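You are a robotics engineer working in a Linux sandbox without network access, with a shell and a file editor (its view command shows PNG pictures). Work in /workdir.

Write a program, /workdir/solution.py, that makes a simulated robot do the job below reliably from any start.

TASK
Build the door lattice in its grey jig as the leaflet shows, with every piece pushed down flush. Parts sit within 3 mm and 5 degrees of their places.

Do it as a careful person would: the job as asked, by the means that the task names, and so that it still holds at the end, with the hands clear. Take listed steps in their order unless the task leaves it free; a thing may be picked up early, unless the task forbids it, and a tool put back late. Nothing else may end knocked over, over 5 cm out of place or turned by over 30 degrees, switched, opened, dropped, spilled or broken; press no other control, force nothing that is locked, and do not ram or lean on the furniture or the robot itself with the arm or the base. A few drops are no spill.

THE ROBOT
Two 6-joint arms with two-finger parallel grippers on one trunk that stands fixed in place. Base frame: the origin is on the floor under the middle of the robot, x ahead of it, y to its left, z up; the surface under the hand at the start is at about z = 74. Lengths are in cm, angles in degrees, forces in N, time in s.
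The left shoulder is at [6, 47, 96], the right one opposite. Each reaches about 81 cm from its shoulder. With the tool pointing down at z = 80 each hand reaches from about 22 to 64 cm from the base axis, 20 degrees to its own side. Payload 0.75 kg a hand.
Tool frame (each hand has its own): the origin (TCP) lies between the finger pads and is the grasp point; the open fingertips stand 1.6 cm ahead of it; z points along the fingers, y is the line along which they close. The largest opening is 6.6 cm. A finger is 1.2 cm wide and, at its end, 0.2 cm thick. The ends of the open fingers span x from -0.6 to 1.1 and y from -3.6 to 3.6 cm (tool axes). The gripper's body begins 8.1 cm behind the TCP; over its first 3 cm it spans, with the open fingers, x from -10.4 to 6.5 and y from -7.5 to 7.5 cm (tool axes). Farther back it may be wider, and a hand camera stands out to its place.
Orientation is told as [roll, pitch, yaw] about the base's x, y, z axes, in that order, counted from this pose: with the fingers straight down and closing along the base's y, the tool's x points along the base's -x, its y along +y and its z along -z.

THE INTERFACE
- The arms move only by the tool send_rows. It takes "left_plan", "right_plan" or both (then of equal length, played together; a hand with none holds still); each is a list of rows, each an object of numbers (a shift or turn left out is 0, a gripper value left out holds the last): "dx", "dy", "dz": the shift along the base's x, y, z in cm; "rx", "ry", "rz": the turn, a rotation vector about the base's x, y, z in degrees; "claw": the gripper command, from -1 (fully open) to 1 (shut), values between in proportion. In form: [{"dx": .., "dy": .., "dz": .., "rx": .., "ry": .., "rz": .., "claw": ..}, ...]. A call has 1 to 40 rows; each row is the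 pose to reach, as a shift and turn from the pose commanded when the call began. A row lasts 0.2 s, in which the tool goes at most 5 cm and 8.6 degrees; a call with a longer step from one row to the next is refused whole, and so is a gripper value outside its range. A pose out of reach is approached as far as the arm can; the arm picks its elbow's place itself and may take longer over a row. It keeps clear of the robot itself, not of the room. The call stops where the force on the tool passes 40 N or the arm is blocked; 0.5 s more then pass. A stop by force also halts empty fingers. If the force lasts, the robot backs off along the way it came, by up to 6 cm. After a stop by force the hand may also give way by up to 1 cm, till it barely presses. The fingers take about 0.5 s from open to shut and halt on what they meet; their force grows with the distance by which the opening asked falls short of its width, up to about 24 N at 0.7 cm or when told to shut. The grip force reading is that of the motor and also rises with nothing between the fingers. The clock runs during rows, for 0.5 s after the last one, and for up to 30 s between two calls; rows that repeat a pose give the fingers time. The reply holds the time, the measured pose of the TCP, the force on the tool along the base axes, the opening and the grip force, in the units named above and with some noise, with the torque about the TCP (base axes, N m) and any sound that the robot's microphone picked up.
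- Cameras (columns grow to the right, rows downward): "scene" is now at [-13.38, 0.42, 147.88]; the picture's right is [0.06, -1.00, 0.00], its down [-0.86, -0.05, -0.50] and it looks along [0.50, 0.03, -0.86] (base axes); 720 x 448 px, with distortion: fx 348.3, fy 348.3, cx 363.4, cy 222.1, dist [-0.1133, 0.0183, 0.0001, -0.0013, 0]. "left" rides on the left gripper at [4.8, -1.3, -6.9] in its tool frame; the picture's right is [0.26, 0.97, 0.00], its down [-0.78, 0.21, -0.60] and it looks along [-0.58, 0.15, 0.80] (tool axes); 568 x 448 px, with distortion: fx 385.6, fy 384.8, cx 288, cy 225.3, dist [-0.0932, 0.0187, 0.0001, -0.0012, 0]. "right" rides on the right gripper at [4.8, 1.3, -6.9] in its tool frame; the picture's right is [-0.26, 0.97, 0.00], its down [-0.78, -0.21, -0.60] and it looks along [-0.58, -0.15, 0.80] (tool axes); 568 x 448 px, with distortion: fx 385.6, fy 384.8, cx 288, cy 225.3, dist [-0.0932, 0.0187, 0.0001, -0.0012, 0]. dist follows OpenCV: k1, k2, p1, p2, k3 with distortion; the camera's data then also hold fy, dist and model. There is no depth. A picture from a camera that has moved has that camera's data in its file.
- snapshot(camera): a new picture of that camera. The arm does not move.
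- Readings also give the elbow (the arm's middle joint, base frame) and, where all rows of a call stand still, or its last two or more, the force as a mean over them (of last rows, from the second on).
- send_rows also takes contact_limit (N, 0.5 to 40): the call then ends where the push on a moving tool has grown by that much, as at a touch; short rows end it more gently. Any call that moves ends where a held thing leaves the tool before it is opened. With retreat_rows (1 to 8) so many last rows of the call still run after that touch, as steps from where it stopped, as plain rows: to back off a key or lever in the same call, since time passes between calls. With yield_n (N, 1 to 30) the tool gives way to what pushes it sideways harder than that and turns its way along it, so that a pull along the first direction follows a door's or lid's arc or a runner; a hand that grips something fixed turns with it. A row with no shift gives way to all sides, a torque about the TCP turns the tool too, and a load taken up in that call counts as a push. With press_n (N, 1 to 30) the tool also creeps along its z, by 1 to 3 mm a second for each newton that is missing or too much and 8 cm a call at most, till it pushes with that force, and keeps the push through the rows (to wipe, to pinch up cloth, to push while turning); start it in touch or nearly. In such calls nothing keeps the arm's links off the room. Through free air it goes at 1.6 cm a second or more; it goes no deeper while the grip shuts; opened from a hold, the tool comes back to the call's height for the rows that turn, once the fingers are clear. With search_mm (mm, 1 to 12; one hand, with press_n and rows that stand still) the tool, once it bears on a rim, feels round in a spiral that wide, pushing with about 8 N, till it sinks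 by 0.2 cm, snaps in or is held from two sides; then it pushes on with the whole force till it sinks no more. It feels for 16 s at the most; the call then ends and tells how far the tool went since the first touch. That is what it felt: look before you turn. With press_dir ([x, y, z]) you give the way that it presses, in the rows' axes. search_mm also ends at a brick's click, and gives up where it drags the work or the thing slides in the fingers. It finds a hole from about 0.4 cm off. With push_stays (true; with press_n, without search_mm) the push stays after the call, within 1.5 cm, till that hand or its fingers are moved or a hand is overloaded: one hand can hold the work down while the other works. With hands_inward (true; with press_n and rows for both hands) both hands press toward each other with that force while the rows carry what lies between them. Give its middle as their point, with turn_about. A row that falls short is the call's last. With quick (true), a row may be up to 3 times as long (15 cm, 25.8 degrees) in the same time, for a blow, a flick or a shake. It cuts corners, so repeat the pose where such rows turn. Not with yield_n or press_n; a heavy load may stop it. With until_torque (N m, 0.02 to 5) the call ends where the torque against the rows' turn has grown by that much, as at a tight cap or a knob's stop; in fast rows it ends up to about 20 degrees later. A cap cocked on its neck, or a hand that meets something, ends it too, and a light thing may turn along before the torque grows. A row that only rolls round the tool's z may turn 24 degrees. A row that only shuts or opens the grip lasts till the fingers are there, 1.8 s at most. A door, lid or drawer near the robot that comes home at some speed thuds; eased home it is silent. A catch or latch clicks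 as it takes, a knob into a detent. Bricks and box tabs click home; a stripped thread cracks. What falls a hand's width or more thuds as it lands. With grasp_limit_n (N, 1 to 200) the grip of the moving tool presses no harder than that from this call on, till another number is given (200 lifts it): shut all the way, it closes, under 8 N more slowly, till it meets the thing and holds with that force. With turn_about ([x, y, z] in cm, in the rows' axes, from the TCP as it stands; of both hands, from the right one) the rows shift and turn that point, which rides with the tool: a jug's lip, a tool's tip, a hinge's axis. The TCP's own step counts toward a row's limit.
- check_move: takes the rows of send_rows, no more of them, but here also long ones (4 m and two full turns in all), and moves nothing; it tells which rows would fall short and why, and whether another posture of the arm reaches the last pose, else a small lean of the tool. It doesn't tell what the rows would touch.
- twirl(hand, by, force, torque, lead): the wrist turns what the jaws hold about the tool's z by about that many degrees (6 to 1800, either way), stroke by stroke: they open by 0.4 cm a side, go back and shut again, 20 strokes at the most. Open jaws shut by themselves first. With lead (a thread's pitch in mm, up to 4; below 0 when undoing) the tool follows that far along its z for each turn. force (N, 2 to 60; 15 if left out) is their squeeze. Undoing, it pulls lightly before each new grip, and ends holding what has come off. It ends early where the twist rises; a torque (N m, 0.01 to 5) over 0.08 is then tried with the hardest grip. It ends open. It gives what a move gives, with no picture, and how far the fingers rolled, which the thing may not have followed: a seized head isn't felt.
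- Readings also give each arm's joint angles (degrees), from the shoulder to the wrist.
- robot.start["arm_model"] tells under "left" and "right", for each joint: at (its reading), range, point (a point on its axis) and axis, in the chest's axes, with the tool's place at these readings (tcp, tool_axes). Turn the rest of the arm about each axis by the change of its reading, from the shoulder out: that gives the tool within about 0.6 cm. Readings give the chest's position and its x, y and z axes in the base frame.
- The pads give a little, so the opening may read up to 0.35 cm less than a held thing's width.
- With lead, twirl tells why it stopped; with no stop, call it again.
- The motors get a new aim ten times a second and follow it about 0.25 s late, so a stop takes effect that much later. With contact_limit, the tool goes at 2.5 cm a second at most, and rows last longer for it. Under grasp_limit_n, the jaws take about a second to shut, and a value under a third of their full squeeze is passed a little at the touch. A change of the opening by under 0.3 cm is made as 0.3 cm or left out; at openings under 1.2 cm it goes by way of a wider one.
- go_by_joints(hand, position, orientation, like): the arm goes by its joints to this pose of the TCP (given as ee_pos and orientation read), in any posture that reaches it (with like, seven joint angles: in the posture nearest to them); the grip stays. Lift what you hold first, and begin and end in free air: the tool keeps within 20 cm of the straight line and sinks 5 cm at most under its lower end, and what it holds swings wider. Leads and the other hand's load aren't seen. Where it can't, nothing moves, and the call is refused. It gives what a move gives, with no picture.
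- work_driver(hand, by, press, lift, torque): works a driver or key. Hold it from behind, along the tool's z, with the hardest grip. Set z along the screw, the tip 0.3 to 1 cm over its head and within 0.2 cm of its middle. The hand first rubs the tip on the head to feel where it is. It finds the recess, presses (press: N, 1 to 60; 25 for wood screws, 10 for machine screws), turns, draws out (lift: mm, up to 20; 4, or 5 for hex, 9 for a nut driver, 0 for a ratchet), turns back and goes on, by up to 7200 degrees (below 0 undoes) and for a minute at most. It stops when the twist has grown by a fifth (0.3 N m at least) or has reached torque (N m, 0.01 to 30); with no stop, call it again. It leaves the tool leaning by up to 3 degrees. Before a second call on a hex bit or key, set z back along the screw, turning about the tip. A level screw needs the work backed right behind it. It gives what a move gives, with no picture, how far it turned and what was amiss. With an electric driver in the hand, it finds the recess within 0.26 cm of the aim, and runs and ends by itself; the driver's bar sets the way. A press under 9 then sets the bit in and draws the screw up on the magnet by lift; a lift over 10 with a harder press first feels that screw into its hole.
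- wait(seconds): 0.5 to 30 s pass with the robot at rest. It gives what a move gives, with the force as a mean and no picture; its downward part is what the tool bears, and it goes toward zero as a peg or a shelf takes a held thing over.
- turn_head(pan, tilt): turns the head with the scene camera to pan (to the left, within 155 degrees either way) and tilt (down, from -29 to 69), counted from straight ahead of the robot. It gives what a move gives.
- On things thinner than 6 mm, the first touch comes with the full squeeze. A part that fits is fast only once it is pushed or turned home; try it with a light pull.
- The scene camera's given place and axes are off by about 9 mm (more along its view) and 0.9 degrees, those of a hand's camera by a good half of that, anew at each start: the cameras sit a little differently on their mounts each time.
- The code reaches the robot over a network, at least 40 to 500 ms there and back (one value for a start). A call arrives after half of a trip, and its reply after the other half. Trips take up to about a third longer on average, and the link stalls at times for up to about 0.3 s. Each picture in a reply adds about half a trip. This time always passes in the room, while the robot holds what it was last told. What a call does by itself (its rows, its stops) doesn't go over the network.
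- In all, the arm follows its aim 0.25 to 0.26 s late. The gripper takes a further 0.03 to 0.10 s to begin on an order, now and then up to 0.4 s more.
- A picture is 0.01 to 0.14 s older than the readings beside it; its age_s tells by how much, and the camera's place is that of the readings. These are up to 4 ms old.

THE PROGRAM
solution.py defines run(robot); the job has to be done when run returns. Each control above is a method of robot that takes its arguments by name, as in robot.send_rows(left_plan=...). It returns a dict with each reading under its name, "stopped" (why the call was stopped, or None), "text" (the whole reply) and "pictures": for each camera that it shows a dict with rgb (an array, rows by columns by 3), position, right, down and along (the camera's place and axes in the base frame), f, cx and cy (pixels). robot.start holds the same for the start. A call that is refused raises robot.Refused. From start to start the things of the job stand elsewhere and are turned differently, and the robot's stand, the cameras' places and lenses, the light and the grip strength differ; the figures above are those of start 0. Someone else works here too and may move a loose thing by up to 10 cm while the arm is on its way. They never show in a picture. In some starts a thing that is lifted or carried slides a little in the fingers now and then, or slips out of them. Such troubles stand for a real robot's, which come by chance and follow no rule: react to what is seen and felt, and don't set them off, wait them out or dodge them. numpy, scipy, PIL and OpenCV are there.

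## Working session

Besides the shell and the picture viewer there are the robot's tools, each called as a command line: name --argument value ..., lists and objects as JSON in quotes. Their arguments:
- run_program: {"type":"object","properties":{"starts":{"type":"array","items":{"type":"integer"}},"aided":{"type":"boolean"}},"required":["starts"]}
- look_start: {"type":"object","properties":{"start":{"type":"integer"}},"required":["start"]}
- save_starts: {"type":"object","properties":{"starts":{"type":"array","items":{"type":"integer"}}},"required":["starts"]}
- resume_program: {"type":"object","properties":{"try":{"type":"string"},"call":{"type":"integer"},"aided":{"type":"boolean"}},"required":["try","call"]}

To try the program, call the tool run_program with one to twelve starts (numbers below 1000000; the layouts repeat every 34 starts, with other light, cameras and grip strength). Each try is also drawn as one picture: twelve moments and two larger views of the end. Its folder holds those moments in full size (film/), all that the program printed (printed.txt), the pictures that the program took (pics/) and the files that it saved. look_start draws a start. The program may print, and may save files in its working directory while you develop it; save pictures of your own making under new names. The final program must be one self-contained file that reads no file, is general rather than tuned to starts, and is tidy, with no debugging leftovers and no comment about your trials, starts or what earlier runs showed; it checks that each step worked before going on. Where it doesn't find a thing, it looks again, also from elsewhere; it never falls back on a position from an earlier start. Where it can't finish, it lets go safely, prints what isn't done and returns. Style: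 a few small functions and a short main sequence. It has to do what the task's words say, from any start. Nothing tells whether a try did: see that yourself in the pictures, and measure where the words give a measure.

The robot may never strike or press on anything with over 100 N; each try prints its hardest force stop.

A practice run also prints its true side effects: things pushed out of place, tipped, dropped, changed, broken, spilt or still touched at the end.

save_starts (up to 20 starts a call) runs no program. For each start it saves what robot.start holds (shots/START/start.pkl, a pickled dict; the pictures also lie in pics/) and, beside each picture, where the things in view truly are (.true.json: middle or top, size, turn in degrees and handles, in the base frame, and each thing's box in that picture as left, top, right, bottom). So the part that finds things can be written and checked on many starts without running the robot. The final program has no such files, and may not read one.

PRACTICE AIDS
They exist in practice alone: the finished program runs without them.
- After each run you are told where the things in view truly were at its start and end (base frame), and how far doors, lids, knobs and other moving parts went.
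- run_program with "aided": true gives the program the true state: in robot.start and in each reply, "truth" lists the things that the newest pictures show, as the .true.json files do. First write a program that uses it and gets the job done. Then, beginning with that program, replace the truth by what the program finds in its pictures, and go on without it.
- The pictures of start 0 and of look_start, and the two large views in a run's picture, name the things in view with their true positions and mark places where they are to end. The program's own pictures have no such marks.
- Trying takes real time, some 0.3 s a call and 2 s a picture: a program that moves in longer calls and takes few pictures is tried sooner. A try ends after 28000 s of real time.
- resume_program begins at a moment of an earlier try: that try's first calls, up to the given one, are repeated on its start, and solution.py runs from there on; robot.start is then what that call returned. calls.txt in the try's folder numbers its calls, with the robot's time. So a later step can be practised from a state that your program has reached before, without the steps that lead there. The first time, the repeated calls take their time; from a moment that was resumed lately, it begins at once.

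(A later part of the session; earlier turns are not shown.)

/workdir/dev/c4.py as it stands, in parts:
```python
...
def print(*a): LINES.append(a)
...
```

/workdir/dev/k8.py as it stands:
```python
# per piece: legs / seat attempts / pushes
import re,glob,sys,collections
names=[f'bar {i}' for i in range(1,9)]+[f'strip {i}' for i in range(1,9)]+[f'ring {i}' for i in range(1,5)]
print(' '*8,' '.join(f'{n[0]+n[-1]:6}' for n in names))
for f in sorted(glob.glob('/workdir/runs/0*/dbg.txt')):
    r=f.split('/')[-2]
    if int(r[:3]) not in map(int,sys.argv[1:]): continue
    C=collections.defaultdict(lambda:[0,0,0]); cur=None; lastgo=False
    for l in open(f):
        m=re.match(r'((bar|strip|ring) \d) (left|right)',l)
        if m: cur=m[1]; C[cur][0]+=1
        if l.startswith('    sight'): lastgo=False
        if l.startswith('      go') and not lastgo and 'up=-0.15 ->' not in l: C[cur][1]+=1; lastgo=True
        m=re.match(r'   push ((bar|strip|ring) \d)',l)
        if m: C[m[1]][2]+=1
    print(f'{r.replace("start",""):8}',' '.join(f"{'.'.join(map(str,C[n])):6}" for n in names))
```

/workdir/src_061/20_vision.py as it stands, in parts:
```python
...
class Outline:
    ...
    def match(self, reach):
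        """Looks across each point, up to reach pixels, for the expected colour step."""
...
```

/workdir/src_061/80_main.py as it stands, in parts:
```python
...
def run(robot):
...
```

```bash
cd /workdir; python3 dev/v5.py 12345678 062 | cut -c1-150
```

```text
('strip 1', 'right', 2.7) 9
    062_146 l44~~ S1.2/1.4 M1.2/1.4 P M1.2/0.3 P M-0.0/0.6 P M0.2/-0.0 P M-0.0/0.0 ok
    062_147 l47~ S0.8/1.5 AGAIN
    062_147 l47~~~ S1.2/1.4 M1.2/1.4 P M1.3/0.1 P M-0.0/0.5 P M0.1/0.0 ok
    062_153 l44~ S1.3/1.2 M1.2/1.3 P M1.1/-0.0 P M-0.0/0.2 P M-0.0/-0.0 ok
    062_154 l47~~~ S1.2/1.3 M1.2/1.3 P M0.8/-0.0 P M-0.0/0.2 P M0.0/0.0 ok
    062_155 l47~~ S1.2/1.3 M1.2/1.3 P M0.6/-0.0 P M0.0/0.1 ok
    062_170 l47~ S1.2/1.2 M1.2/1.2 P M0.7/0.1 P M-0.0/0.1 ok
    062_171 l47 AGAIN
    062_171 l47~~~ S1.2/1.4 M1.2/1.4 P M0.0/0.0 ok
('strip 2', 'right', 2.2) 7
    062_146 l25~ S1.2/1.2 M1.2/1.2 P M-0.0/0.0 ok
    062_147 l30~~~ S1.3/1.3 M1.2/1.3 P M1.1/0.2 P M1.1/0.2 P M-0.0/0.5 P M0.2/-0.0 P M0.0/0.1 ok
    062_153 l25~~ S1.3/1.3 M1.3/1.3 P M0.0/0.3 P M0.0/0.0 ok
    062_154 l30~~~ S1.3/1.3 M1.3/1.3 P M0.0/-0.0 ok
    062_155 l30~~~~ S1.3/1.3 M1.3/1.2 P M0.0/0.0 ok
    062_170 l30~~~~~ S1.3/1.4 M1.3/1.3 P M1.3/0.2 P M-0.0/0.5 P M0.0/-0.0 ok
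    062_171 l30~~ S1.1/1.2 M1.1/1.0 P M0.0/-0.0 ok
('strip 3', 'left', 1.0) 7
    062_146 l10~ S1.4/1.0 M1.4/1.0 P M0.0/0.7 P M0.2/-0.0 P M0.0/0.1 ok
    062_147 l10~ S1.3/1.1 M1.4/1.2 P M0.2/1.3 P M0.0/0.0 ok
    062_153 l10~ S1.3/1.0 M1.3/1.0 P M-0.0/-0.0 ok
    062_154 l10~ S1.4/1.1 M1.5/1.1 P M0.0/1.2 P M0.1/-0.0 ok
    062_155 l10~~ S1.4/1.1 M1.4/1.0 P M0.0/-0.0 ok
    062_170 l10~ S1.3/1.1 M1.4/1.1 P M0.2/0.8 P M0.5/-0.0 P M0.0/0.1 ok
    062_171 l10~ S1.4/1.0 M1.0/0.5 P M0.0/0.5 P M0.2/-0.0 P M-0.0/0.0 ok
('strip 4', 'right', 1.0) 12
    062_146 l0~~ S1.4/1.1 M1.4/1.1 P M-0.0/-0.0 ok
    062_147 l0~~ S1.4/1.1 M1.4/1.1 P M-0.0/0.8 P M0.0/0.0 ok
    062_147 l10~~~~~ S1.7/1.7~~~~~ S1.6/1.6~~~~~ S1.5/1.7 AGAIN
    062_147 l10~~~~~ S1.7/1.5~~~~~ S1.7/1.6~~~~~ S1.6/1.6 AGAIN
    062_147 l0~~~~~ S1.6/1.7~~~~~ S1.6/1.6~~~~~ S1.6/1.7 AGAIN
    062_147 l10~~~~~ S1.5/1.7~~~~~ S1.6/1.7~~~~~ S1.6/1.6 AGAIN
    062_147 l10~~~~~ S1.7/1.5~~~~~ S1.7/1.5~~~~~ S1.7/1.6 AGAIN
    062_153 l0~ S1.4/1.1 M1.4/1.0 P M-0.0/-0.0 ok
    062_154 l0~~~ S1.3/1.0 M1.3/1.0 P M-0.0/0.0 ok
    062_155 l0~ S1.2/1.0 M1.2/1.0 P M-0.0/0.0 ok
    062_170 l0~ S1.5/1.0 M1.0/0.2 P M-0.0/0.2 P M0.0/-0.0 ok
    062_171 l0~~ S1.3/1.1 M1.4/1.1 P M-0.0/-0.0 ok
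('strip 4', 'right', 1.4) 4
    062_147 l0~~~~~ S1.3/2.0~~~~~ S1.5/1.7~~~~~ S1.5/1.8 AGAIN
    062_147 l10~~~~~ S1.5/1.7~~~~~ S1.6/1.7~~~~~ S1.6/1.7 AGAIN
    062_147 l10~~~~~ S1.7/1.6~~~~~ S1.6/1.6~~~~~ S1.6/1.6 AGAIN
    062_147 l0~~~~~ S1.6/1.7~~~~~ S1.6/1.7~~~~~ S1.5/1.7 AGAIN
('strip 4', 'right', 2.0) 2
    062_147 l0~~~~~ S1.5/1.8~~~~~ S1.5/2.0~~~~~ S1.8/2.1 AGAIN
    062_147 l10~~~~~ S1.5/1.9~~~~~ S1.5/1.8~~~~~ S1.7/1.8 M-1.2/-1.2
('strip 5', 'left', 2.0) 1
    062_147 l34~~~ S1.0/1.5 M0.9/1.5 M0.9/1.5 M0.9/1.5 M0.9/1.5 M0.9/1.5 M0.9/1.5 AGAIN
('strip 5', 'left', 2.7) 8
    062_146 l30~ S1.2/1.5 M1.1/1.5 P M0.3/1.1 P M0.0/-0.0 ok
    062_147 l34~ S1.3/1.4 M1.3/1.4 P M0.0/0.0 ok
    062_153 l30~~ S1.1/1.4 M1.0/1.5 P M-0.0/-0.0 ok
    062_154 l30~ S1.2/1.9 M1.1/1.8 P M1.8/-0.0 AGAIN
    062_154 l41~ S0.9/1.9 M0.9/1.8
    062_155 l30~~~ S1.0/1.4 M1.0/1.4 P M1.3/0.1 P M0.0/0.2 ok
    062_170 l30~~ S1.2/1.2 M1.2/1.3 P M-0.0/-0.0 ok
    062_171 l30~ S1.3/1.2 M1.3/1.2 P M0.0/0.0 ok
('strip 6', 'right', 1.0) 5
    062_153 l25~~ S1.3/1.2 M1.3/1.2 P M0.0/-0.0 ok
    062_154 l25~~ S1.0/1.1 M1.1/1.2 P M-0.0/0.0 ok
    062_155 l25~ S1.0/1.3 M1.1/1.3 P M0.0/0.0 ok
    062_170 l25~~ S1.2/1.2 M1.2/1.3 P M0.0/0.0 ok
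    062_171 l25~~ S1.2/1.2 M1.2/1.2 P M0.0/0.0 ok
('strip 6', 'right', 1.4) 1
    062_147 l25~ S1.2/1.2 M1.2/1.3 P M0.0/-0.0 ok
('strip 6', 'right', 2.0) 1
    062_146 l20~ S1.1/1.5 M1.2/1.6 P M1.0/0.3 P M0.0/0.5 P M0.1/0.0 ok
('strip 7', 'right', 1.0) 5
    062_146 l20~~~~~ S1.2/1.1 M1.3/1.2 P M0.0/0.0 ok
    062_153 l20~~ S0.7/0.7 M0.8/0.6 P M-0.0/-0.0 ok
    062_154 l20~ S1.3/1.1 M1.4/1.1 P M0.1/0.1 ok
    062_155 l20~~ S1.0/1.5 M1.0/1.5 P M0.2/0.0 P M0.0/0.0 ok
    062_171 l20~~~ S1.3/1.2 M1.3/1.2 P M-0.0/0.1 ok
('strip 7', 'right', 1.4) 2
    062_147 l20~~ S1.3/1.2 M1.2/1.2 P M0.0/0.1 ok
    062_170 l20~~~~~ S1.5/1.2 M1.6/1.1 P M0.4/1.3 P M0.5/-0.0 P M-0.0/0.1 ok
('strip 8', 'right', 1.0) 8
    062_146 l0~~~~~ S1.5/1.3 M1.5/1.2 P M0.0/0.0 ok
    062_147 l0~~~~~ S1.8/1.8~~~~~ S1.8/1.7~~~~~ S1.7/1.6 AGAIN
    062_147 l0~ S0.9/0.4 M0.8/0.3 P M-0.0/0.3 P M0.1/0.0 ok
    062_153 l0~~~~ S1.4/1.0 M1.5/1.1 P M0.1/1.3 P M0.5/-0.0 P M-0.0/0.1 ok
    062_154 l0~~~ S1.2/1.0 M1.4/1.1 P M0.0/0.0 ok
    062_155 l0~~~~~ S1.5/1.2 M1.6/1.2 P M1.6/0.1 P M1.5/0.2 P M0.0/0.0 ok
    062_170 l0~~ S1.3/1.1 M1.3/1.1 P M0.1/0.0 ok
    062_171 l0~~~~~ S1.5/1.2 M1.6/1.1 P M0.0/0.0 ok
```

```bash
cd /workdir && python3 dev/k8.py 62 2>&1 | cut -c1-260 | head -60; python3 dev/k3.py 062_start172 'bar [1-5]' 40 420
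```

```text
         b1     b2     b3     b4     b5     b6     b7     b8     s1     s2     s3     s4     s5     s6     s7     s8     r1     r2     r3     r4    
062_146  2.1.0  2.1.0  1.1.0  1.1.0  2.3.12 1.2.1  2.2.1  2.2.1  1.1.4  1.1.1  2.1.3  1.1.1  2.1.2  1.1.3  1.1.1  1.1.1  1.1.0  1.1.0  2.1.0  1.1.0 
062_147  2.1.0  3.2.0  1.1.0  1.1.0  1.2.7  1.2.1  2.2.1  3.2.1  2.2.4  1.1.5  2.1.2  14.34.4 3.2.1  1.1.1  1.1.1  2.4.2  1.1.0  2.1.0  2.4.0  1.1.0 
062_153  2.1.0  2.1.0  1.1.0  1.1.0  2.3.12 1.2.1  2.2.1  2.2.1  1.1.3  1.1.2  2.1.1  1.1.1  2.1.1  1.1.1  1.1.1  1.1.3  1.1.0  1.1.0  1.1.0  1.1.0 
062_154  4.1.0  2.1.0  1.1.0  1.1.0  1.2.3  1.2.1  2.2.1  2.2.1  1.1.4  1.1.1  2.1.2  1.1.1  3.2.2  1.1.1  1.1.1  1.1.1  1.1.0  1.1.0  2.1.0  1.1.0 
062_155  2.1.0  2.1.0  1.1.0  1.1.0  1.2.7  1.3.1  2.2.1  2.2.1  1.1.2  1.1.1  2.1.1  1.1.1  2.1.2  1.1.1  1.1.2  1.1.3  1.1.0  1.1.0  1.1.0  1.1.1 
062_170  2.1.0  2.1.0  1.1.0  1.1.0  1.2.6  1.3.1  2.2.2  2.2.1  1.1.2  1.1.3  2.1.3  1.1.2  2.1.1  1.1.1  1.1.3  1.1.1  1.1.0  1.1.0  1.1.0  1.1.0 
062_171  2.1.0  2.1.0  1.1.0  1.1.0  1.2.5  1.2.2  2.2.1  2.2.0  2.1.1  1.1.1  2.1.3  1.1.1  2.1.1  1.1.1  1.1.1  1.1.1  1.1.0  1.1.0  1.1.0  1.1.0 
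062_172  4.2.0  5.2.0  13.3.0 1.1.0  2.3.11 0.0.0  0.0.0  0.0.0  0.0.0  0.0.0  0.0.0  0.0.0  0.0.0  0.0.0  0.0.0  0.0.0  0.0.0  0.0.0  0.0.0  0.0.0 
== 062_start172 bar [1-5]
 (0, 0, 0, 0, 10) ->-19.,0. c18.7: M0 1.0(-0.5,17.5,-1.01 y-0 p-0 r0) g1.12 S1 0.7(-19.4,0.0,2.86 y-90 p-0 r-0)
t (0, 11.3, 0.4, 90, 38) ->10.2,0. c14.5: M2 0.98(-18.9,-0.0,-1.31 y-90 p-0 r-0) g0.0 M3 0.58(-19.9,-1.2,-1.30 y-91 p-0 r-2) k0.98 k0.99 M4 0.96(-20.1,-7.8,-1.30 y-91 p0 r-0)
t (0, 11.3, 0.3, 90, 41) ->10.2,0. c14.9: M5 0.94(-20.0,-7.8,-1.31 y-91 p0 r-0) g0.85 S6 0.77(10.3,-0.3,2.65 y-90 p0 r3) M7 0.98(10.1,0.0,-0.14 y90 p0 r1)
 (0, 0, 0, 0, 10) ->-19.,0. c10.4: M8 0.99(-0.5,21.0,-1.00 y0 p0 r0) g0.51 S9 0.82(-19.2,-0.1,2.88 y-90 p-0 r-0)
t (0, 8.0, 0.0, 180, 38) ->3.3,0. c6.3: M10 0.99(-19.0,0.1,-1.30 y-90 p-0 r0) g0.51 S11 0.58(3.0,0.1,2.83 y-90 p-1 r-1) M12 1.0(3.3,0.1,-0.10 y90 p-0 r-1)
 (0, 6.7, 0.0, 180, 20) ->-3.3,0. c3.6: M13 0.99(-0.5,24.3,-1.00 y-0 p0 r0) g0.51 S14 0.69(-3.4,-0.0,3.02 y90 p0 r-0) M15 1.0(-3.3,-0.1,-0.11 y90 p0 r0)
 (0, 0, 0, 0, 20) ->-10.2,0. c2.1: M16 0.99(-0.5,27.8,-1.01 y0 p0 r0) g1.1 S17 0.61(-10.4,-0.2,2.76 y-91 p-0 r-0) M18 0.97(-10.3,-0.0,-0.09 y90 p0 r2)
 (0, 0, 0, 180, 20) ->0.,10.2 c2.1: M19 0.93(-0.5,31.6,-1.01 y-0 p-0 r0) g1.1 S20 0.81(-0.2,10.1,3.04 y180 p0 r-1) S21 0.66(0.1,10.2,1.22 y180 p-0 r-0) M22 0.81(0.1,10.2,1.10 y-0 p1 r0) P M23 0.83(-0.0,10.4,1.07 y-0 p1 r-7) P M24 0.79(0.1,10.3,1.24 y0 p-3 r-8) P M25 0.8(-0.0,10.3,1.18 y-0 p3 r-8) P M26 0.87(-0.0,10.2,0.71 y0 p1 r-6) P M27 0.87(-0.0,10.2,0.70 y0 p0 r-5) P M28 0.86(0.0,10.2,0.69 y0 p0 r-5) P M29 0.87(0
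 (0, 0, 0, 0, 20) ->0.,10.2 c2.2: M32 0.99(0.0,10.3,0.68 y-0 p0 r-6) g1.12 S33 0.66(0.1,10.2,1.04 y-0 p0 r0) M34 0.87(0.1,10.2,0.66 y-0 p0 r-2) P M35 0.86(0.1,10.2,0.64 y-0 p0 r-2) P M36 0.76(0.1,10.2,0.87 y0 p-4 r0) M37 0.75(0.1,10.2,0.88 y0 p-4 r0) M38 0.95(10.2,0.0,-0.04 y90 p0 r-1) M39 0.9(3.3,-0.0,-0.11 y90 p0 r-1) M40 0.73(-3.3,-0.0,0.15 y90 p1 r5) M41 0.85(-10.2,-0.0,0.43 y90 p2 r6) M42 0.74(-3.3,-0.0,0.14 y90
t (0, 6.7, 0.0, 180, 10) ->-3.3,0. c2.9: M46 0.77(-3.4,-0.0,0.14 y90 p1 r7) g0.49 S47 0.58(-3.5,0.1,2.77 y-90 p1 r0) M48 0.64(-3.3,0.0,0.44 y-90 p0 r-1) M49 0.64(-3.3,0.0,0.44 y-90 p0 r-1) M50 0.64(-3.3,0.0,0.44 y-90 p0 r-1) k0.99 M51 0.76(-3.5,-0.0,0.29 y-91 p1 r-20)
t (0, 8.0, 0.0, 180, 10) ->-3.3,0. c2.9: M52 0.69(-3.5,0.1,0.29 y-91 p1 r160)
t (180, 8.0, 0.0, 0, 0) ->-19.,0. c3.4: M53 0.69(-3.5,0.1,0.29 y-91 p1 r160) M54 0.67(-3.3,-0.2,0.14 y-92 p2 r156) k0.99 M55 0.74(-3.5,0.0,0.27 y89 p-1 r23)
t (0, 5.2, 0.0, 180, 20) ->-3.3,0. c3.0: M56 0.8(-3.5,0.0,0.26 y89 p-1 r23) g0.51 S57 0.52(-3.4,-0.1,2.88 y-90 p1 r-0) M58 0.65(-3.2,0.0,0.56 y90 p-1 r-0) M59 0.66(-3.2,0.0,0.55 y90 p-1 r-1) M60 0.93(10.2,0.0,-0.08 y90 p0 r-1) M61 0.89(3.3,0.0,-0.10 y90 p0 r-1) M62 0.74(-3.1,0.0,0.55 y-90 p1 r2) k0.97 M63 0.77(-2.5,-0.4,0.09 y89 p-2 r176)
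t (180, -6.7, 0.0, 0, 10) ->-19.,0. c3.5: M64 0.68(-2.6,-0.5,0.09 y89 p-2 r176) g0.53 S65 0.47(-19.3,-0.1,3.17 y-1 p0 r-135)
 (90, -1.5, 0.0, 0, 0) ->-19.,0. c1.5: g1.5 S66 0.51(-19.2,-0.6,2.68 y-90 p-2 r-90)
t (90, 1.5, 0.0, 0, 0) ->-19.,0. c1.8: M67 0.69(-19.0,0.1,-1.76 y-90 p-0 r-90) M68 0.71(-19.0,0.1,-1.78 y-90 p0 r-89) k0.98 M69 0.91(-18.9,0.1,-1.80 y90 p-0 r-90)
t (90, -1.5, 0.0, 0, 0) ->-19.,0. c1.2: M70 0.91(-18.9,0.1,-1.81 y90 p0 r-90) g1.5 S71 0.57(-19.1,-0.1,3.29 y-7 p6 r-45)
 (0, 6.7, 0.0, 180, 0) ->-19.,0. c8.0: g0.53 S72 0.77(-19.1,0.0,3.01 y90 p-2 r-0)
t (0, 5.2, 0.0, 180, 10) ->-3.3,0. c2.6: M73 0.19(-18.9,-0.1,-1.30 y92 p0 r0) M74 0.43(10.2,0.0,-0.17 y90 p-0 r1) M75 0.06(3.3,0.0,-0.43 y90 p-0 r-1) M76 0.31(10.4,0.1,0.01 y90 p-0 r2) M77 0.29(10.3,0.2,0.16 y87 p-2 r-4) M78 0.0(11.5,0.0,-0.85 y90 p0 r2) k0.25 k0.25 k0.34 k0.24 k0.58 k0.98 M79 0.73(-19.0,2.5,-1.36 y63 p-0 r1)
t (0, 11.3, 0.4, 90, 38) ->10.2,0. c14.7: M80 0.77(-19.0,2.5,-1.35 y63 p-0 r1) g0.87 S81 0.63(10.3,-0.6,1.83 y-89 p2 r3) M82 0.97(10.1,0.0,-0.14 y90 p-0 r1) M83 0.03(3.4,0.2,-0.29 y90 p-0 r-0) M84 0.03(3.3,0.0,0.63 y90 p-1 r1) M85 0.0(3.3,-0.3,-0.86 y88 p1 r-0) k0.69 k0.98 M86 0.99(-15.8,-0.5,-1.79 y82 p0 r90)
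t (-90, -1.5, 0.0, 180, 0) ->-19.,0. c1.9: M87 0.98(-15.8,-0.5,-1.81 y82 p0 r90) g1.5 S88 0.81(-18.9,-0.1,3.09 y180 p0 r45)
 (0, 5.2, 0.0, 180, 0) ->-19.,0. c11.6: g0.51 S89 0.78(-19.1,0.1,2.95 y90 p-0 r-0)
t (0, 8.0, 0.0, 180, 38) ->3.3,0. c6.6: M90 0.98(-19.0,-0.1,-1.31 y90 p0 r-0) g0.51 S91 0.63(3.1,-0.2,2.73 y-91 p-0 r-1) M92 1.0(3.3,0.0,-0.11 y90 p-0 r-0) M93 0.0(-19.0,0.3,-0.85 y90 p-0 r-0) k0.77 k0.95 M94 0.08(-7.9,4.0,-1.86 y-89 p-1 r2) k0.25 k0.46 k0.42 M95 0.02(-8.1,-5.3,-2.36 y-94 p-3 r176) k0.37 k0.88 k0.97 M96 0.0(-9.8,2.2,0.35 y-88 p-3 r-3) k0.77 k0.95 M97 0.08(-7.9,4.0,-1.77 y-88 p-2 r0) k0.45 k0.97 M98 0
DRAG l -13.55 17.64 -1.48 | -0. 5. -0. | 10.47 -18.13 59.37 d0.09 0.04 0.04 d0.01 0.03 0.06 M169 0.51(-12.9,32.9,-1.68 y-92 p2 r-152) k0.56 M170 0.59(-12.9,31.5,-1.62 y-89 p-1 r-151)
DRAG l -13.53 44.44 -1.3 | -0. -4. -0. | -19.61 -19.61 -88.44 d0.09 0. 0.06 d-0.04 0.01 0.05 M171 0.92(-13.5,28.7,-2.42 y-89 p-1 r-151) M172 0.9(-13.1,28.8,-2.88 y-90 p-0 r-151) M173 0.24(-0.7,10.4,0.03 y2 p-1 r-0) k0.24 k0.25 k0.24 k0.24 k0.24 k0.59 k0.64 M174 0.38(-28.8,0.8,-0.53 y-34 p-6 r101) k0.24 k0.24 k0.54 k0.64 M175 0.54(-33.0,3.7,-1.17 y-31 p3 r-2) k0.25 M176 0.24(-0.6,10.0,0.44 y-1 p1 r1) k0.24 k0.25 k0.24
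```

View /workdir/runs/062_start172/film.png

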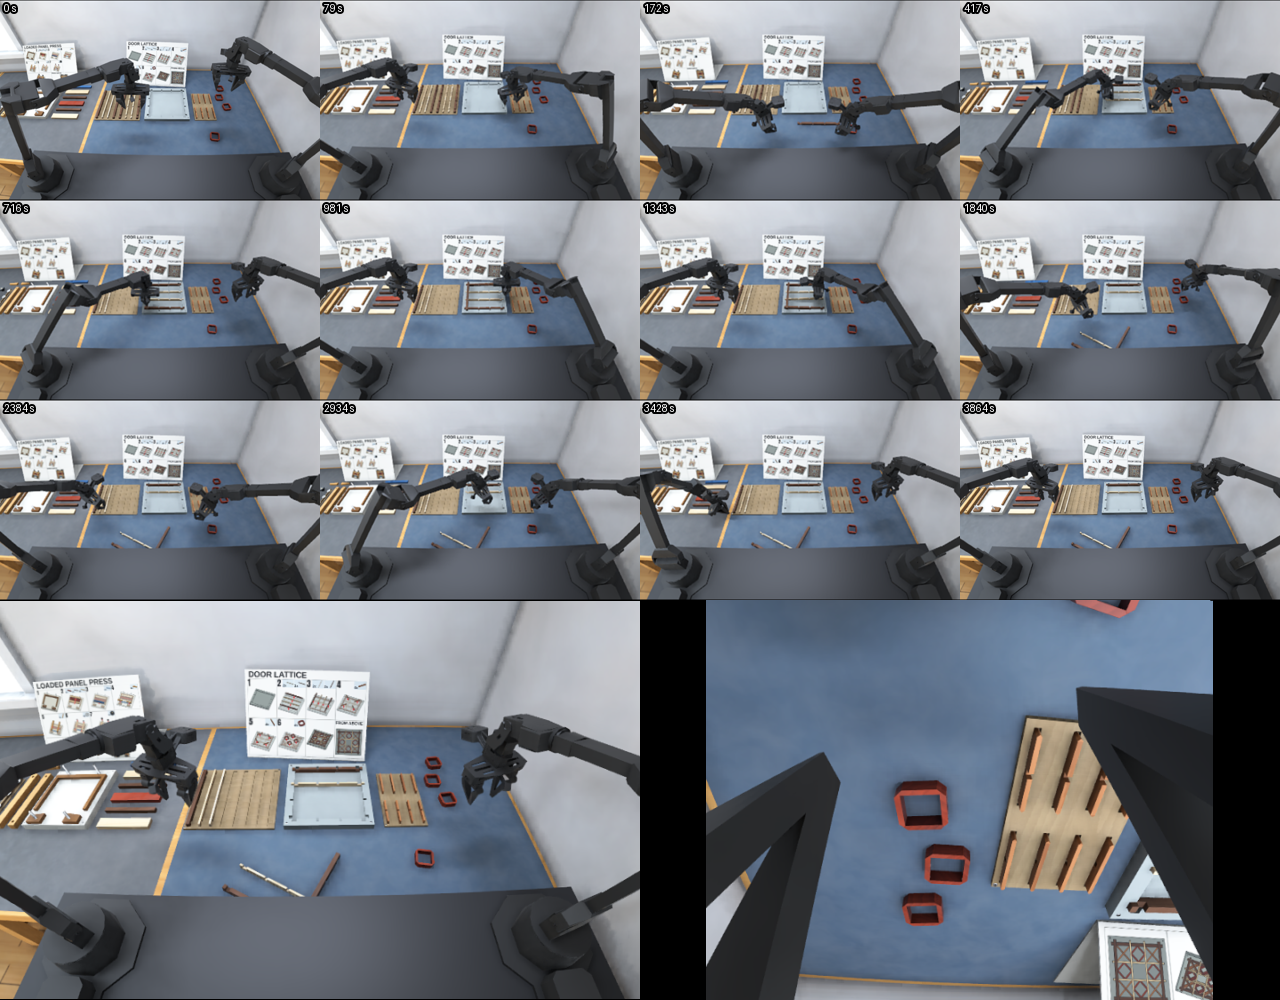

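```bash
cd /workdir && cat > dev/b5.py <<'EOF'
import sys,re,glob,numpy as np
from scipy.spatial.transform import Rotation as R
name=sys.argv[1]
for pat in sys.argv[2:]:
  for f in sorted(glob.glob(f'/workdir/runs/{pat}*/dbg.txt')):
    L=open(f).read().split('\n'); run=f.split('/')[-2]; on=False; ev=''; n=0
    for k in L:
        if k.startswith(f'POINT {name} held'): on=True; ev+=' |G'
        if k.startswith(f'POINT {name} done') or k.startswith('RISEN'): break
        if not on: continue
        b=[np.array(x.split(),float) for x in re.findall(r'\[([^\]]*)\]',k) if re.match(r'^[-\d. e]+$',x)]
        if k.startswith('      go'):
            m=re.search(r'down=(\d+)',k)
            if m and int(m[1])>3: ev+=f' g{m[1]}:{k.split()[-1]}'
            if 'along' in k: ev+='~'
        if k.startswith(('    sight','    measure')) and name in k:
            M=R.from_rotvec(b[1][3:],degrees=True).as_matrix(); s=np.sign(M[0,0]); ax=M[:,0]*s; h=b[1][2]+0.1
            if h<2.4: ev+=f' {k.split()[0][0].upper()}[{h+10.2*ax[2]:.1f}/{h-10.2*ax[2]:.1f} x{b[1][0]:.2f} y{abs(b[1][1])-10.2 if abs(b[1][1])>7 else abs(b[1][1])-3.3:.2f} r{np.degrees(np.arcsin(M[1,2])):.0f}]'
        if k.startswith('   push'): ev+=f' P{k.split()[3][0]}{b[0][0]:.0f}'; n+=1
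    print(run[:3]+'_'+run[9:],n,ev)
EOF
python3 dev/b5.py 'bar 5' 061 062 | sed 's/x-\?0.0[0-9] //g' | cut -c1-700
```

```text
061_116 5  |G~~~ S[1.2/1.4 y-0.09 r0] g7:1.24 g12:1.0 g17:0.91 g22:0.7 M[0.7/0.7 y-0.02 r1] Pl0 M[0.7/0.7 y-0.02 r1] Pl10 M[0.2/1.8 y-0.03 r0] Pl-10 M[0.8/0.7 y-0.03 r-1] Pl0 M[0.1/0.8 y0.03 r-1] Pl-3 M[0.1/0.0 y0.06 r-2]
061_136 13  |G~ S[1.3/1.3 y-0.05 r0] g7:1.26 g12:1.25 g17:1.18 g22:1.04 M[1.2/0.9 y0.02 r-3] Pl0 M[1.0/0.7 y-0.02 r-3] Pl10 M[0.8/0.8 y-0.02 r-1] Pl-10 M[0.9/0.6 y-0.03 r-2] Pl0 M[0.7/0.2 y0.03 r-1] Pl3 M[0.7/0.2 y0.03 r-1] Pl3 M[0.7/0.2 y0.03 r-1] Pl3 M[0.7/0.2 y0.03 r-1] Pl3 M[0.7/0.1 y0.02 r-2] Pl3 M[0.7/0.2 y0.03 r-1] M[0.7/0.2 y0.03 r-1] |G S[0.7/0.5 y-0.01 r-0] M[0.7/0.1 y-0.02 r-0] Pl10 M[0.2/1.2 y0.00 r-2] Pl-10 M[0.5/0.6 y-0.02 r0] Pl0 M[0.2/0.1 y0.05 r-1] Pl3 M[0.1/0.1 y0.04 r-1]
061_141 4  |G~ S[1.3/0.9 y0.11 r0] g7:0.64 M[0.8/0.5 y0.04 r1] Pl0 M[0.8/0.5 y0.02 r1] Pl10 M[0.3/1.5 y0.00 r-0] Pl-10 M[0.8/0.5 y0.01 r-0] Pl0 M[0.2/0.1 y0.07 r-0]
061_142 4  |G S[0.9/0.9 y0.01 r-0] g7:0.86 g12:0.86 g17:0.77 M[0.9/0.7 y-0.06 r-1] Pl0 M[0.8/0.7 y-0.05 r0] Pl10 M[0.5/1.4 y0.00 r-2] Pl-10 M[1.6/0.3 y0.01 r-3] Pl0 M[0.1/0.2 y0.08 r-1]
061_145 5  |G S[0.9/1.3 y-0.07 r0] g7:1.04 g12:1.04 g17:0.74 M[0.7/0.7 y-0.02 r1] Pl0 M[0.7/0.7 y-0.01 r0] Pl-10 M[1.7/0.2 y-0.01 r-1] Pl10 M[0.7/0.8 y0.00 r-1] Pl0 M[0.2/0.0 y0.07 r-1] Pl3 M[0.1/0.0 y0.06 r-1]
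061_146 13  |G~~~~ S[1.5/1.4 y-0.16 r-0]~ S[1.0/0.9 y0.04 r-0] g7:0.85 g12:0.85 g17:0.85 g22:0.86 M[0.7/0.7 y-0.02 r2] Pl0 M[0.7/0.7 y-0.02 r2] Pl10 M[0.6/0.9 y0.01 r1] Pl-10 M[1.3/0.4 y0.02 r-0] Pl0 M[0.4/0.1 y0.06 r0] Pl3 M[0.4/0.2 y0.06 r0] Pl3 M[0.4/0.2 y0.06 r0] Pl3 M[0.4/0.2 y0.06 r0] Pl3 M[0.3/0.2 y0.06 r0] Pl3 M[0.3/0.2 y0.07 r0] M[0.3/0.2 y0.06 r0] |G S[0.7/0.7 y-0.08 r-1] M[0.4/0.2 y0.03 r0] Pl0 M[0.3/0.2 y0.02 r-0] Pl10 M[0.2/0.4 y0.01 r-1] Pl-10 M[0.4/0.1 y0.03 r-1] Pl0 M[0.1/0.1 y0.06 r-1]
061_147 4  |G~~ S[1.4/1.4 y-0.06 r-0] g7:1.27 g12:1.11 g17:0.91 g22:0.57 M[1.1/0.7 y0.02 r-1] Pl10 M[0.4/1.2 y0.02 r-1] Pl-10 M[1.6/0.3 y0.00 r-2] Pl0 M[0.1/0.2 y0.06 r-2] Pl-3 M[0.1/0.2 y0.06 r-2]
061_148 8  |G S[1.2/1.2 x0.12 y-0.01 r-0] g7:1.19 g12:0.86 g17:0.78 M[1.1/0.3 y0.01 r2] Pl10 M[0.1/1.6 y0.00 r1] Pl-10 M[0.6/0.6 x0.10 y0.02 r0] Pl0 M[0.6/0.3 y0.02 r-0] Pl3 M[0.1/0.6 y0.03 r-0] Pl-3 M[0.4/0.1 y0.07 r-2] Pl3 M[0.1/0.2 y0.07 r-2] Pl-3 M[0.2/0.0 y0.07 r-2] Pl3 M[0.1/0.1 y0.07 r-2]
061_149 4  |G S[1.2/1.3 y0.04 r0] g7:1.23 g12:1.19 g17:1.04 g22:1.0 M[0.9/0.9 y0.04 r-1] Pl0 M[0.6/0.6 y0.03 r1] Pl10 M[0.2/1.2 y0.06 r-1] Pl-10 M[1.3/0.2 y0.00 r-2] Pl0 M[0.1/0.2 y0.07 r-3]
061_150 4  |G S[1.0/1.1 y-0.02 r-0] g7:1.04 g12:0.99 g17:0.99 g22:0.71 M[0.7/0.7 y0.03 r1] Pl0 M[0.7/0.7 y0.01 r2] Pl-10 M[1.9/0.1 y0.02 r-0] Pl10 M[0.6/0.9 y0.02 r-1] Pl0 M[0.1/0.2 y0.08 r-1]
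061_151 7  |G~ S[1.4/1.2 y-0.06 r-0] g7:1.26 g12:0.95 g17:0.91 g22:0.42 M[1.2/0.7 y0.02 r-1] Pl10 M[0.1/1.8 x0.12 y-0.05 r-2] Pl-10 M[0.8/0.6 y-0.01 r-1] Pl0 M[0.7/0.4 y0.01 r-2] Pl3 M[0.1/0.7 y0.03 r-1] Pl-3 M[0.3/0.1 y0.05 r-3] Pl3 M[0.1/0.2 y0.05 r-3] Pl-3 M[0.1/0.1 y0.05 r-3]
061_152 6  |G~ S[1.0/1.3 y-0.05 r-0] g7:1.18 g12:1.15 g17:1.11 g22:0.98 M[0.8/1.1 x0.11 y0.03 r-1] Pl-10 M[2.6/0.2 y0.03 r0] Pl10 M[0.4/1.3 y0.01 r-0] Pl0 M[0.2/0.2 y0.06 r-1] Pl-3 M[0.2/0.0 y0.04 r-1] Pl3 M[0.2/0.0 y0.04 r-1] Pl3 M[0.2/0.1 y0.05 r-1]
062_146 12  |G S[1.2/1.3 y-0.10 r-0] g7:1.22 g12:1.02 g17:0.8 M[0.8/0.7 y-0.08 r1] Pl0 M[0.7/0.7 y0.00 r1] Pl-10 M[1.9/0.1 y0.02 r-0] Pl10 M[0.7/0.7 y-0.01 r1] Pl0 M[0.8/0.1 y0.04 r-0] Pl3 M[0.7/0.1 y0.05 r-1] Pl3 M[0.7/0.1 y0.05 r-1] Pl3 M[0.7/0.1 y0.05 r-1] Pl3 M[0.7/0.1 y0.05 r-1] Pl3 M[0.7/0.1 y0.05 r-1] M[0.7/0.1 y0.04 r-1] |G S[0.8/0.5 y0.01 r1] M[0.7/0.1 y0.04 r-1] Pl10 M[0.2/0.4 y0.04 r-0] Pl-10 M[0.7/0.1 y0.05 r-1] Pl0 M[0.1/0.1 y0.07 r-2]
062_147 7  |G~~ S[1.4/1.4 y-0.01 r-0] g7:1.24 g12:1.22 g17:0.94 g22:0.68 M[1.1/0.7 y0.05 r-0] Pl10 M[0.2/1.6 y0.02 r0] Pl-10 M[1.3/0.4 y0.02 r-2] Pl0 M[0.1/0.8 y0.04 r-0] Pl-3 M[0.1/0.7 y0.04 r-1] Pl-3 M[0.4/0.1 y0.06 r-1] Pl3 M[0.0/0.3 y0.07 r-1] Pl-3 M[0.1/0.1 y0.07 r-1]
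062_153 12  |G~~ S[1.3/1.3 x0.10 y-0.05 r0] g7:1.3 g12:1.23 g17:1.22 g22:1.09 M[1.2/1.0 y0.04 r-1] Pl0 M[1.2/0.8 y0.06 r2] Pl10 M[0.8/1.5 y0.03 r2] Pl-10 M[1.6/0.2 y0.04 r-1] Pl0 M[1.4/0.1 y0.02 r-1] Pl3 M[0.6/0.1 y0.04 r1] Pl3 M[0.7/0.1 y0.03 r1] Pl3 M[0.6/0.1 y0.04 r1] Pl3 M[0.6/0.1 y0.04 r1] Pl3 M[0.5/0.1 y0.03 r0] M[0.4/0.1 y0.06 r0] |G S[0.5/0.2 y-0.05 r-0] M[0.5/0.1 y0.01 r-0] Pl10 M[0.1/0.8 y0.00 r-0] Pl-10 M[0.1/0.7 y-0.02 r0] Pl0 M[0.1/0.0 y0.03 r-0]
062_154 3  |G~~~ S[1.5/1.3 x-0.15 y-0.12 r0] g7:1.22 g12:1.2 g17:0.95 g22:0.81 M[1.3/0.7 y-0.01 r-1] Pl10 M[0.2/0.9 y0.01 r-1] Pl-10 M[1.1/0.4 y0.02 r-2] Pl0 M[0.1/0.1 y0.06 r-2]
062_155 7  |G S[1.2/1.2 y0.00 r0] g7:1.07 g12:1.0 g17:0.74 M[0.7/0.7 y0.02 r1] Pl0 M[0.7/0.7 y0.01 r2] Pl-10 M[1.9/0.2 y0.03 r-1] Pl10 M[0.7/0.8 y-0.01 r-0] Pl0 M[0.6/0.2 y0.02 r0] Pl3 M[0.0/0.4 y0.03 r-1] Pl-3 M[0.2/0.0 y0.06 r-1] Pl3 M[0.0/0.1 y0.06 r-1]
062_170 6  |G S[0.9/1.5 y-0.06 r0] g7:1.01 g12:0.76 M[0.6/0.9 y-0.02 r0] Pl0 M[0.6/0.9 y-0.01 r0] Pl-10 M[1.3/0.5 y-0.03 r-1] Pl10 M[0.7/0.8 y-0.03 r-1] Pl0 M[0.2/0.2 y0.06 r0] Pl3 M[0.1/0.2 y0.05 r-0] Pl-3 M[0.1/0.1 y0.06 r0]
062_171 5  |G~ S[1.3/1.4 y-0.05 r0] g7:1.23 g12:1.12 g17:0.79 M[0.6/1.1 y0.01 r-1] Pl-10 M[1.0/0.6 y-0.02 r-1] Pl10 M[0.7/0.8 y-0.01 r-1] Pl0 M[0.7/0.2 y0.04 r-0] Pl3 M[0.1/0.2 y0.07 r-2] Pl-3 M[0.1/0.1 y0.07 r-2]
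062_172 11  |G~~~~ S[1.4/1.3 y-0.03 r-0] g7:1.3 g12:1.27 g17:1.23 g22:1.19 M[1.3/1.1 x0.10 y0.02 r-0] Pl0 M[1.3/1.0 y0.17 r7] Pl10 M[0.9/1.8 y0.07 r8] Pl-10 M[1.9/0.7 y0.06 r8] Pl0 M[0.9/0.7 y0.04 r6] Pl3 M[0.9/0.7 y0.04 r5] Pl3 M[0.9/0.7 y0.03 r5] Pl3 M[0.9/0.7 y0.02 r5] Pl3 M[0.9/0.7 y0.02 r5] Pl3 M[0.9/0.7 y0.04 r6] M[0.8/0.7 y0.08 r6] |G S[1.2/1.1 y-0.02 r-0] M[0.8/0.7 y0.01 r2] Pl0 M[0.8/0.7 y0.01 r2] Pl10 M[0.2/1.7 y-0.01 r-0] M[0.2/1.7 y0.00 r-0]
```

```bash
cd /workdir && awk '/^POINT bar 5 held /{c++} c>=1' runs/062_start172/dbg.txt | grep -v 'look\|  #\|settle' | sed 's/along=.*ahead=\[ *\([0-9.]*\).*\] -> /RUB \1 -> /' | cut -c1-170 | head -150
```

```text
POINT bar 5 held 289
    sight bar 5 0.81 [-0.09 -0.01 -0.03 -1.06  0.04  0.52] [ -0.18  10.12   3.04   0.39  -2.26 179.8 ]
      go up=1.36 down=3 -> [-0.06  0.03  1.47 -0.08 -0.01 -0.01] 1.47
      go up=1.32 down=3 -> [-0.1   0.09  1.41 -0.09 -0.01  0.08] 1.41
      go RUB 1. -> [-0.05  0.02  1.4  -0.28  0.09  0.17] 1.4
      go up=1.25 down=3 -> [-0.09  0.05  1.4  -0.28  0.09  0.16] 1.4
      go RUB 1.5 -> [-0.08  0.07  1.39 -0.29  0.19  0.17] 1.39
      go up=1.24 down=3 -> [-0.08  0.06  1.38 -0.37  0.09  0.1 ] 1.38
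      go RUB 2. -> [-0.08  0.05  1.37 -0.18  0.09  0.03] 1.37
      go up=1.22 down=3 -> [-0.09  0.05  1.37 -0.28  0.09  0.06] 1.37
      go RUB 2.2 -> [-0.09  0.04  1.36 -0.37  0.09  0.1 ] 1.36
      go up=1.26 ahead=0 left=0 down=0 -> [-0.09  0.04  1.37 -0.28  0.09  0.06] 1.37
    sight bar 5 0.66 [-0.04  0.01  0.08  0.04 -0.16  0.23] [  0.09  10.17   1.22  -0.34  -0.5  179.77]
      go up=1.12 down=3 -> [-0.08  0.03  1.31 -0.32  0.11 -0.14] 1.31
      go up=1.11 down=7 -> [-0.09  0.04  1.3  -0.14  0.01 -0.02] 1.3
      go up=1.1 down=12 -> [-0.12  0.07  1.27 -0.05  0.11 -0.05] 1.27
      go up=1.07 down=17 -> [-0.12  0.08  1.23 -0.14  0.01  0.08] 1.23
      go up=1.03 down=22 -> [-0.09  0.07  1.19 -0.05  0.01  0.05] 1.19
      go up=1.09 ahead=0 left=0 down=0 -> [-0.08  0.02  1.25 -0.13 -0.09 -0.12] 1.25
    measure bar 5 0.81 [ 0.1   0.02  1.2   0.25 -0.52 -0.1 ] [ 0.1  10.22  1.1   0.25 -0.52 -0.1 ]
   push bar 5 left [0.  0.  0.8] [ -5.24 -19.54 -29.69] 26
      press 2 [ 0.08 -0.01  1.24]
      press 9 [ 0.1  -0.04  1.2 ]
      press 16 [ 0.07 -0.04  1.19]
      press 26 [0.11 0.   1.15]
      press 26 [0.04 0.2  1.12]
    measure bar 5 0.83 [-0.    0.17  1.17 -6.67 -0.67 -0.13] [-0.   10.37  1.07 -6.67 -0.67 -0.13]
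   push bar 5 left [10.2  0.   0.8] [-11.51 -42.97 -28.5 ] 28
      press 2 [ 0.03 -0.1   1.38]
      press 9 [ 0.04 -0.06  1.3 ]
      press 16 [ 0.09 -0.05  1.01]
      press 28 [ 0.07 -0.03  0.85]
      press 28 [ 0.06 -0.06  0.82]
    measure bar 5 0.79 [ 0.06  0.07  1.34 -8.39  2.55  0.33] [ 0.06 10.27  1.24 -8.39  2.55  0.33]
   push bar 5 left [-10.2   0.    0.8] [0. 0. 0.] 30
      press 2 [-0.13  0.11  1.39]
      press 9 [-0.22  0.15  0.86]
      press 16 [-0.18  0.11  0.71]
      press 30 [-0.18  0.1   0.68]
      press 30 [-0.16  0.1   0.66]
    measure bar 5 0.8 [-0.    0.06  1.28 -8.23 -3.24 -0.37] [-0.   10.26  1.18 -8.23 -3.24 -0.37]
   push bar 5 left [0.  0.  0.8] [ -5.24 -19.54 -29.69] 32
      press 2 [-0.02 -0.02  1.21]
      press 9 [ 0.03 -0.04  1.19]
      press 16 [ 0.02 -0.02  1.16]
      press 32 [-0.02 -0.02  0.79]
      press 32 [ 0.   -0.06  0.76]
    measure bar 5 0.87 [-0.01  0.04  0.81 -5.75 -0.55  0.06] [-0.01 10.24  0.71 -5.75 -0.55  0.06]
   push bar 5 left [3.3 0.  0.8] [ -6.54 -24.42 -29.52] 32
      press 2 [ 0.03 -0.04  0.87]
      press 9 [ 0.04 -0.05  0.84]
      press 16 [ 0.07 -0.07  0.82]
      press 32 [ 0.08 -0.1   0.77]
      press 32 [ 0.08 -0.12  0.75]
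    measure bar 5 0.87 [-0.    0.04  0.8  -5.08 -0.47  0.04] [-0.   10.24  0.7  -5.08 -0.47  0.04]
   push bar 5 left [3.3 0.  0.8] [ -6.54 -24.42 -29.52] 32
      press 2 [ 0.03 -0.17  0.85]
      press 9 [ 0.05 -0.17  0.85]
      press 16 [-0.08 -0.06  0.8 ]
      press 32 [-0.05 -0.03  0.74]
      press 32 [-0.05 -0.04  0.74]
    measure bar 5 0.86 [ 0.02  0.03  0.79 -5.11 -0.45  0.06] [ 0.02 10.23  0.69 -5.11 -0.45  0.06]
   push bar 5 left [3.3 0.  0.8] [ -6.54 -24.42 -29.52] 32
      press 2 [ 0.06 -0.18  0.81]
      press 9 [ 0.07 -0.19  0.78]
      press 16 [ 0.07 -0.19  0.78]
      press 32 [ 0.07 -0.2   0.76]
      press 32 [ 0.07 -0.2   0.75]
    measure bar 5 0.87 [ 0.02  0.02  0.79 -5.21 -0.46  0.05] [ 0.02 10.22  0.69 -5.21 -0.46  0.05]
   push bar 5 left [3.3 0.  0.8] [ -6.54 -24.42 -29.52] 32
      press 2 [-0.    0.02  0.8 ]
      press 9 [ 0.05 -0.01  0.77]
      press 16 [ 0.05 -0.02  0.75]
      press 32 [ 0.08 -0.07  0.74]
      press 32 [ 0.07 -0.04  0.75]
    measure bar 5 0.86 [ 0.02  0.02  0.78 -5.02 -0.45  0.03] [ 0.02 10.22  0.68 -5.02 -0.45  0.03]
   push bar 5 left [3.3 0.  0.8] [ -6.54 -24.42 -29.52] 32
      press 2 [0.06 0.02 0.83]
      press 9 [0.07 0.01 0.78]
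      press 16 [ 0.06 -0.04  0.78]
      press 32 [-0.09  0.1   0.75]
      press 32 [-0.08  0.11  0.72]
    measure bar 5 0.86 [-0.02  0.04  0.79 -5.74 -0.41  0.13] [-0.02 10.24  0.69 -5.74 -0.41  0.13]
   nudged [ 10.65 -12.12   0.48]
   nudged [  3.79 -11.9    0.37]
   nudged [ -3.29 -11.92   0.36]
   nudged [-10.24 -11.93   0.36]
bar 5 left (0, 0, 0, 0, 20) [ 0.  10.2 -0.1] 2.2
    measure bar 5 0.99 [ 0.03  0.04 -0.01  0.07  0.02 -0.15] [ 0.01 10.28  0.68 -5.67 -0.39 -0.02]
      gripped 1.12 [ 0.23  0.11 -0.   -0.24  0.51  0.26]
POINT bar 5 held+ 515
      go up=1.06 ahead=0 left=0 down=0 -> [-0.02  0.01  1.17  0.03 -0.18  0.06] 1.17
    sight bar 5 0.66 [-0.07 -0.01  0.05  0.11 -0.01  0.14] [ 0.05 10.18  1.04  0.05 -0.17 -0.09]
      go up=0.94 down=3 -> [-0.    0.01  0.79 -0.02 -0.18  0.2 ] 0.79
      go up=0.69 ahead=0 left=0 down=0 -> [ 0.07 -0.01  0.8  -0.03 -0.07  0.09] 0.8
    measure bar 5 0.87 [ 0.06  0.01  0.76 -2.09 -0.46 -0.11] [ 0.06 10.21  0.66 -2.09 -0.46 -0.11]
   push bar 5 left [0.  0.  0.8] [ -5.24 -19.54 -29.69] 26
      press 2 [-0.01 -0.04  0.76]
      press 9 [-0.01 -0.03  0.76]
      press 16 [ 0.01 -0.05  0.71]
      press 26 [ 0.01 -0.07  0.68]
      press 26 [-0.01 -0.06  0.69]
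    measure bar 5 0.86 [ 0.06  0.01  0.74 -1.94 -0.36 -0.11] [ 0.06 10.21  0.64 -1.94 -0.36 -0.11]
   push bar 5 left [10.2  0.   0.8] [-11.51 -42.97 -28.5 ] 28
      press 2 [ 0.1  -0.09  0.86]
      press 9 [ 0.08 -0.12  0.81]
      press 16 [ 0.04 -0.1   0.65]
      press 28 [ 0.25  0.71 -0.07]
    measure bar 5 0.76 [ 0.08 -0.01  0.97  0.17  4.16  0.05] [ 0.08 10.19  0.87  0.17  4.16  0.05]
    measure bar 5 0.75 [ 0.07 -0.    0.98  0.3   4.16  0.04] [ 0.07 10.2   0.88  0.3   4.16  0.04]
    measure bar 1 0.95 [ 0.   -0.02  0.06 -1.16 -0.08 -0.02] [10.22  0.   -0.04 -0.85 -0.97 89.98]
    measure bar 2 0.9 [-0.02 -0.   -0.01 -0.58 -0.05  0.07] [ 3.3  -0.02 -0.11 -0.42 -0.49 90.07]
    measure bar 3 0.73 [-0.01  0.03  0.25  4.86 -1.21 -0.  ] [-3.33 -0.01  0.15  4.76  2.87 89.94]
    measure bar 4 0.85 [-0.01  0.02  0.52  6.   -2.49  0.  ] [-10.22  -0.01   0.43   6.67   2.76  89.9 ]
RISEN bar 3 (np.float64(0.04352033346507582), array([ 0.5, -0. ]))
    measure bar 3 0.74 [-0.01  0.04  0.24  6.34 -1.33  0.22] [-3.34 -0.01  0.14  6.03  3.93 90.11]
    measure bar 3 0.74 [-0.01  0.04  0.24  6.28 -1.35  0.24] [-3.34 -0.01  0.14  6.    3.87 90.14]
    measure bar 3 0.75 [ 0.    0.01  1.04  6.57 -1.3   0.22] [-3.34 -0.01  0.14  6.19  4.14 90.05]
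    seek bar 3 -3.3 -0.0 0.98 [-2.87  0.49 -0.09  1.84 -1.47 91.52]
    measure bar 3 0.75 [ 1.02  0.48  0.24  6.09  0.71 -1.48] [-3.34 -0.01  0.14  6.    3.95 90.06]
bar 3 right (0, 6.7, 0.0, 180, 10) [-3.3  0.  -0.1] 2.9
    measure bar 3 0.77 [-0.01  0.01  0.    0.01 -0.01  0.08] [-3.35 -0.02  0.14  6.21  4.14 90.14]
      gripped 0.49 [ 0.3   0.05  0.4  -0.21  0.52  0.05]
POINT bar 3 held+ 593
    sight bar 3 0.58 [-0.12  0.    0.    0.37  1.09  0.51] [ -3.48   0.05   2.77  -0.94  -1.1  -90.42]
      go up=0.24 aside=[ 0.    0.4  -0.4   0.35 -0.35  0.  ] swing=[0.  0.  0.  0.2 0.2 0. ] -> [ 0.34 -0.07  0.17 -0.43  0.03 -0.32] 0.16
      go along=[-0.4 -0.1] -> [ 0.29  0.12  0.23  0.07 -0.15 -0.19] 0.25
      go up=0.24 aside=[ 0.    0.4  -0.4   0.35 -0.35  0.  ] swing=[0.  0.  0.  0.2 0.2 0. ] -> [-0.09 -0.02  0.29 -0.06  0.14 -0.47] 0.27
    measure bar 3 0.64 [  0.02   0.01   0.54   0.77  -1.71 179.75] [ -3.31   0.02   0.44  -1.24   0.47 -90.24]
    measure bar 3 0.64 [  0.02   0.01   0.54   0.66  -1.51 179.84] [ -3.31   0.02   0.44  -1.09   0.43 -90.15]
    measure bar 3 0.64 [-0.02  0.    1.34 -0.75 -0.39 -0.12] [ -3.3    0.02   0.44  -0.9    0.28 -90.12]
    seek bar 3 -3.3 0.0 0.99 [ -2.55   0.27  -0.19   1.39   1.15 -88.49]
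    measure bar 3 0.76 [  1.74  -0.94   0.49 -20.56  -2.08  -2.7 ] [ -3.49  -0.01   0.29 -16.63  15.46 -89.88]
bar 3 right (0, 8.0, 0.0, 180, 10) [-3.3  0.  -0.1] 2.9
    measure bar 3 0.69 [  -0.09   -0.     -0.   -179.99   -0.09   -0.03] [  -3.49    0.08    0.29  114.98 -116.74  -20.08]
bar 3 right (180, 8.0, 0.0, 0, 0) [-19.   0.   3.] 3.4
    measure bar 3 0.69 [-0.04 -0.    0.    0.02  0.02  0.05] [  -3.49    0.12    0.29  114.93 -116.79  -20.03]
    measure bar 3 0.67 [  0.24   0.15   1.04 156.43  -2.39   2.29] [  -3.34   -0.16    0.14  111.24 -116.13  -22.19]
    seek bar 3 -3.5 0.1 0.99 [-2.75  0.35 -0.01  0.38 -1.5  91.23]
    measure bar 3 0.74 [ 1.19  0.74  0.29 23.96  1.47 -2.19] [-3.49  0.02  0.27 17.78 18.63 87.92]
bar 3 right (0, 5.2, 0.0, 180, 20) [-3.3  0.  -0.1] 3.0
    measure bar 3 0.8 [-0.01 -0.03  0.   -0.03 -0.01 -0.08] [-3.46  0.    0.26 17.75 18.61 87.85]
      gripped 0.51 [ 0.19  0.19  0.17 -0.52  0.59  0.06]
POINT bar 3 held++ 648
    sight bar 3 0.52 [-0.15  0.02 -0.02  0.13  0.49  0.  ] [ -3.44  -0.13   2.88  -0.88  -0.49 -90.02]
      go up=0.49 aside=[ 0.    0.4  -0.4   0.35 -0.35  0.  ] swing=[0.  0.  0.  0.2 0.2 0. ] -> [ 0.75  0.16  0.51  0.02  0.13 -0.17] 0.5
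      go along=[-0.4 -0.1] -> [ 0.74  0.44  0.46 -0.17 -0.34 -0.05] 0.49
      go up=0.49 aside=[ 0.    0.4  -0.4   0.35 -0.35  0.  ] swing=[0.  0.  0.  0.2 0.2 0. ] -> [ 0.39  0.18  0.47 -0.18  0.14  0.03] 0.46
    measure bar 3 0.65 [ 0.03 -0.11  0.66 -0.16  0.81  0.42] [-3.19  0.03  0.56 -0.76  0.51 90.42]
    measure bar 3 0.66 [ 0.02 -0.13  0.65 -0.6   0.88  0.33] [-3.17  0.02  0.55 -1.16  0.22 90.33]
```

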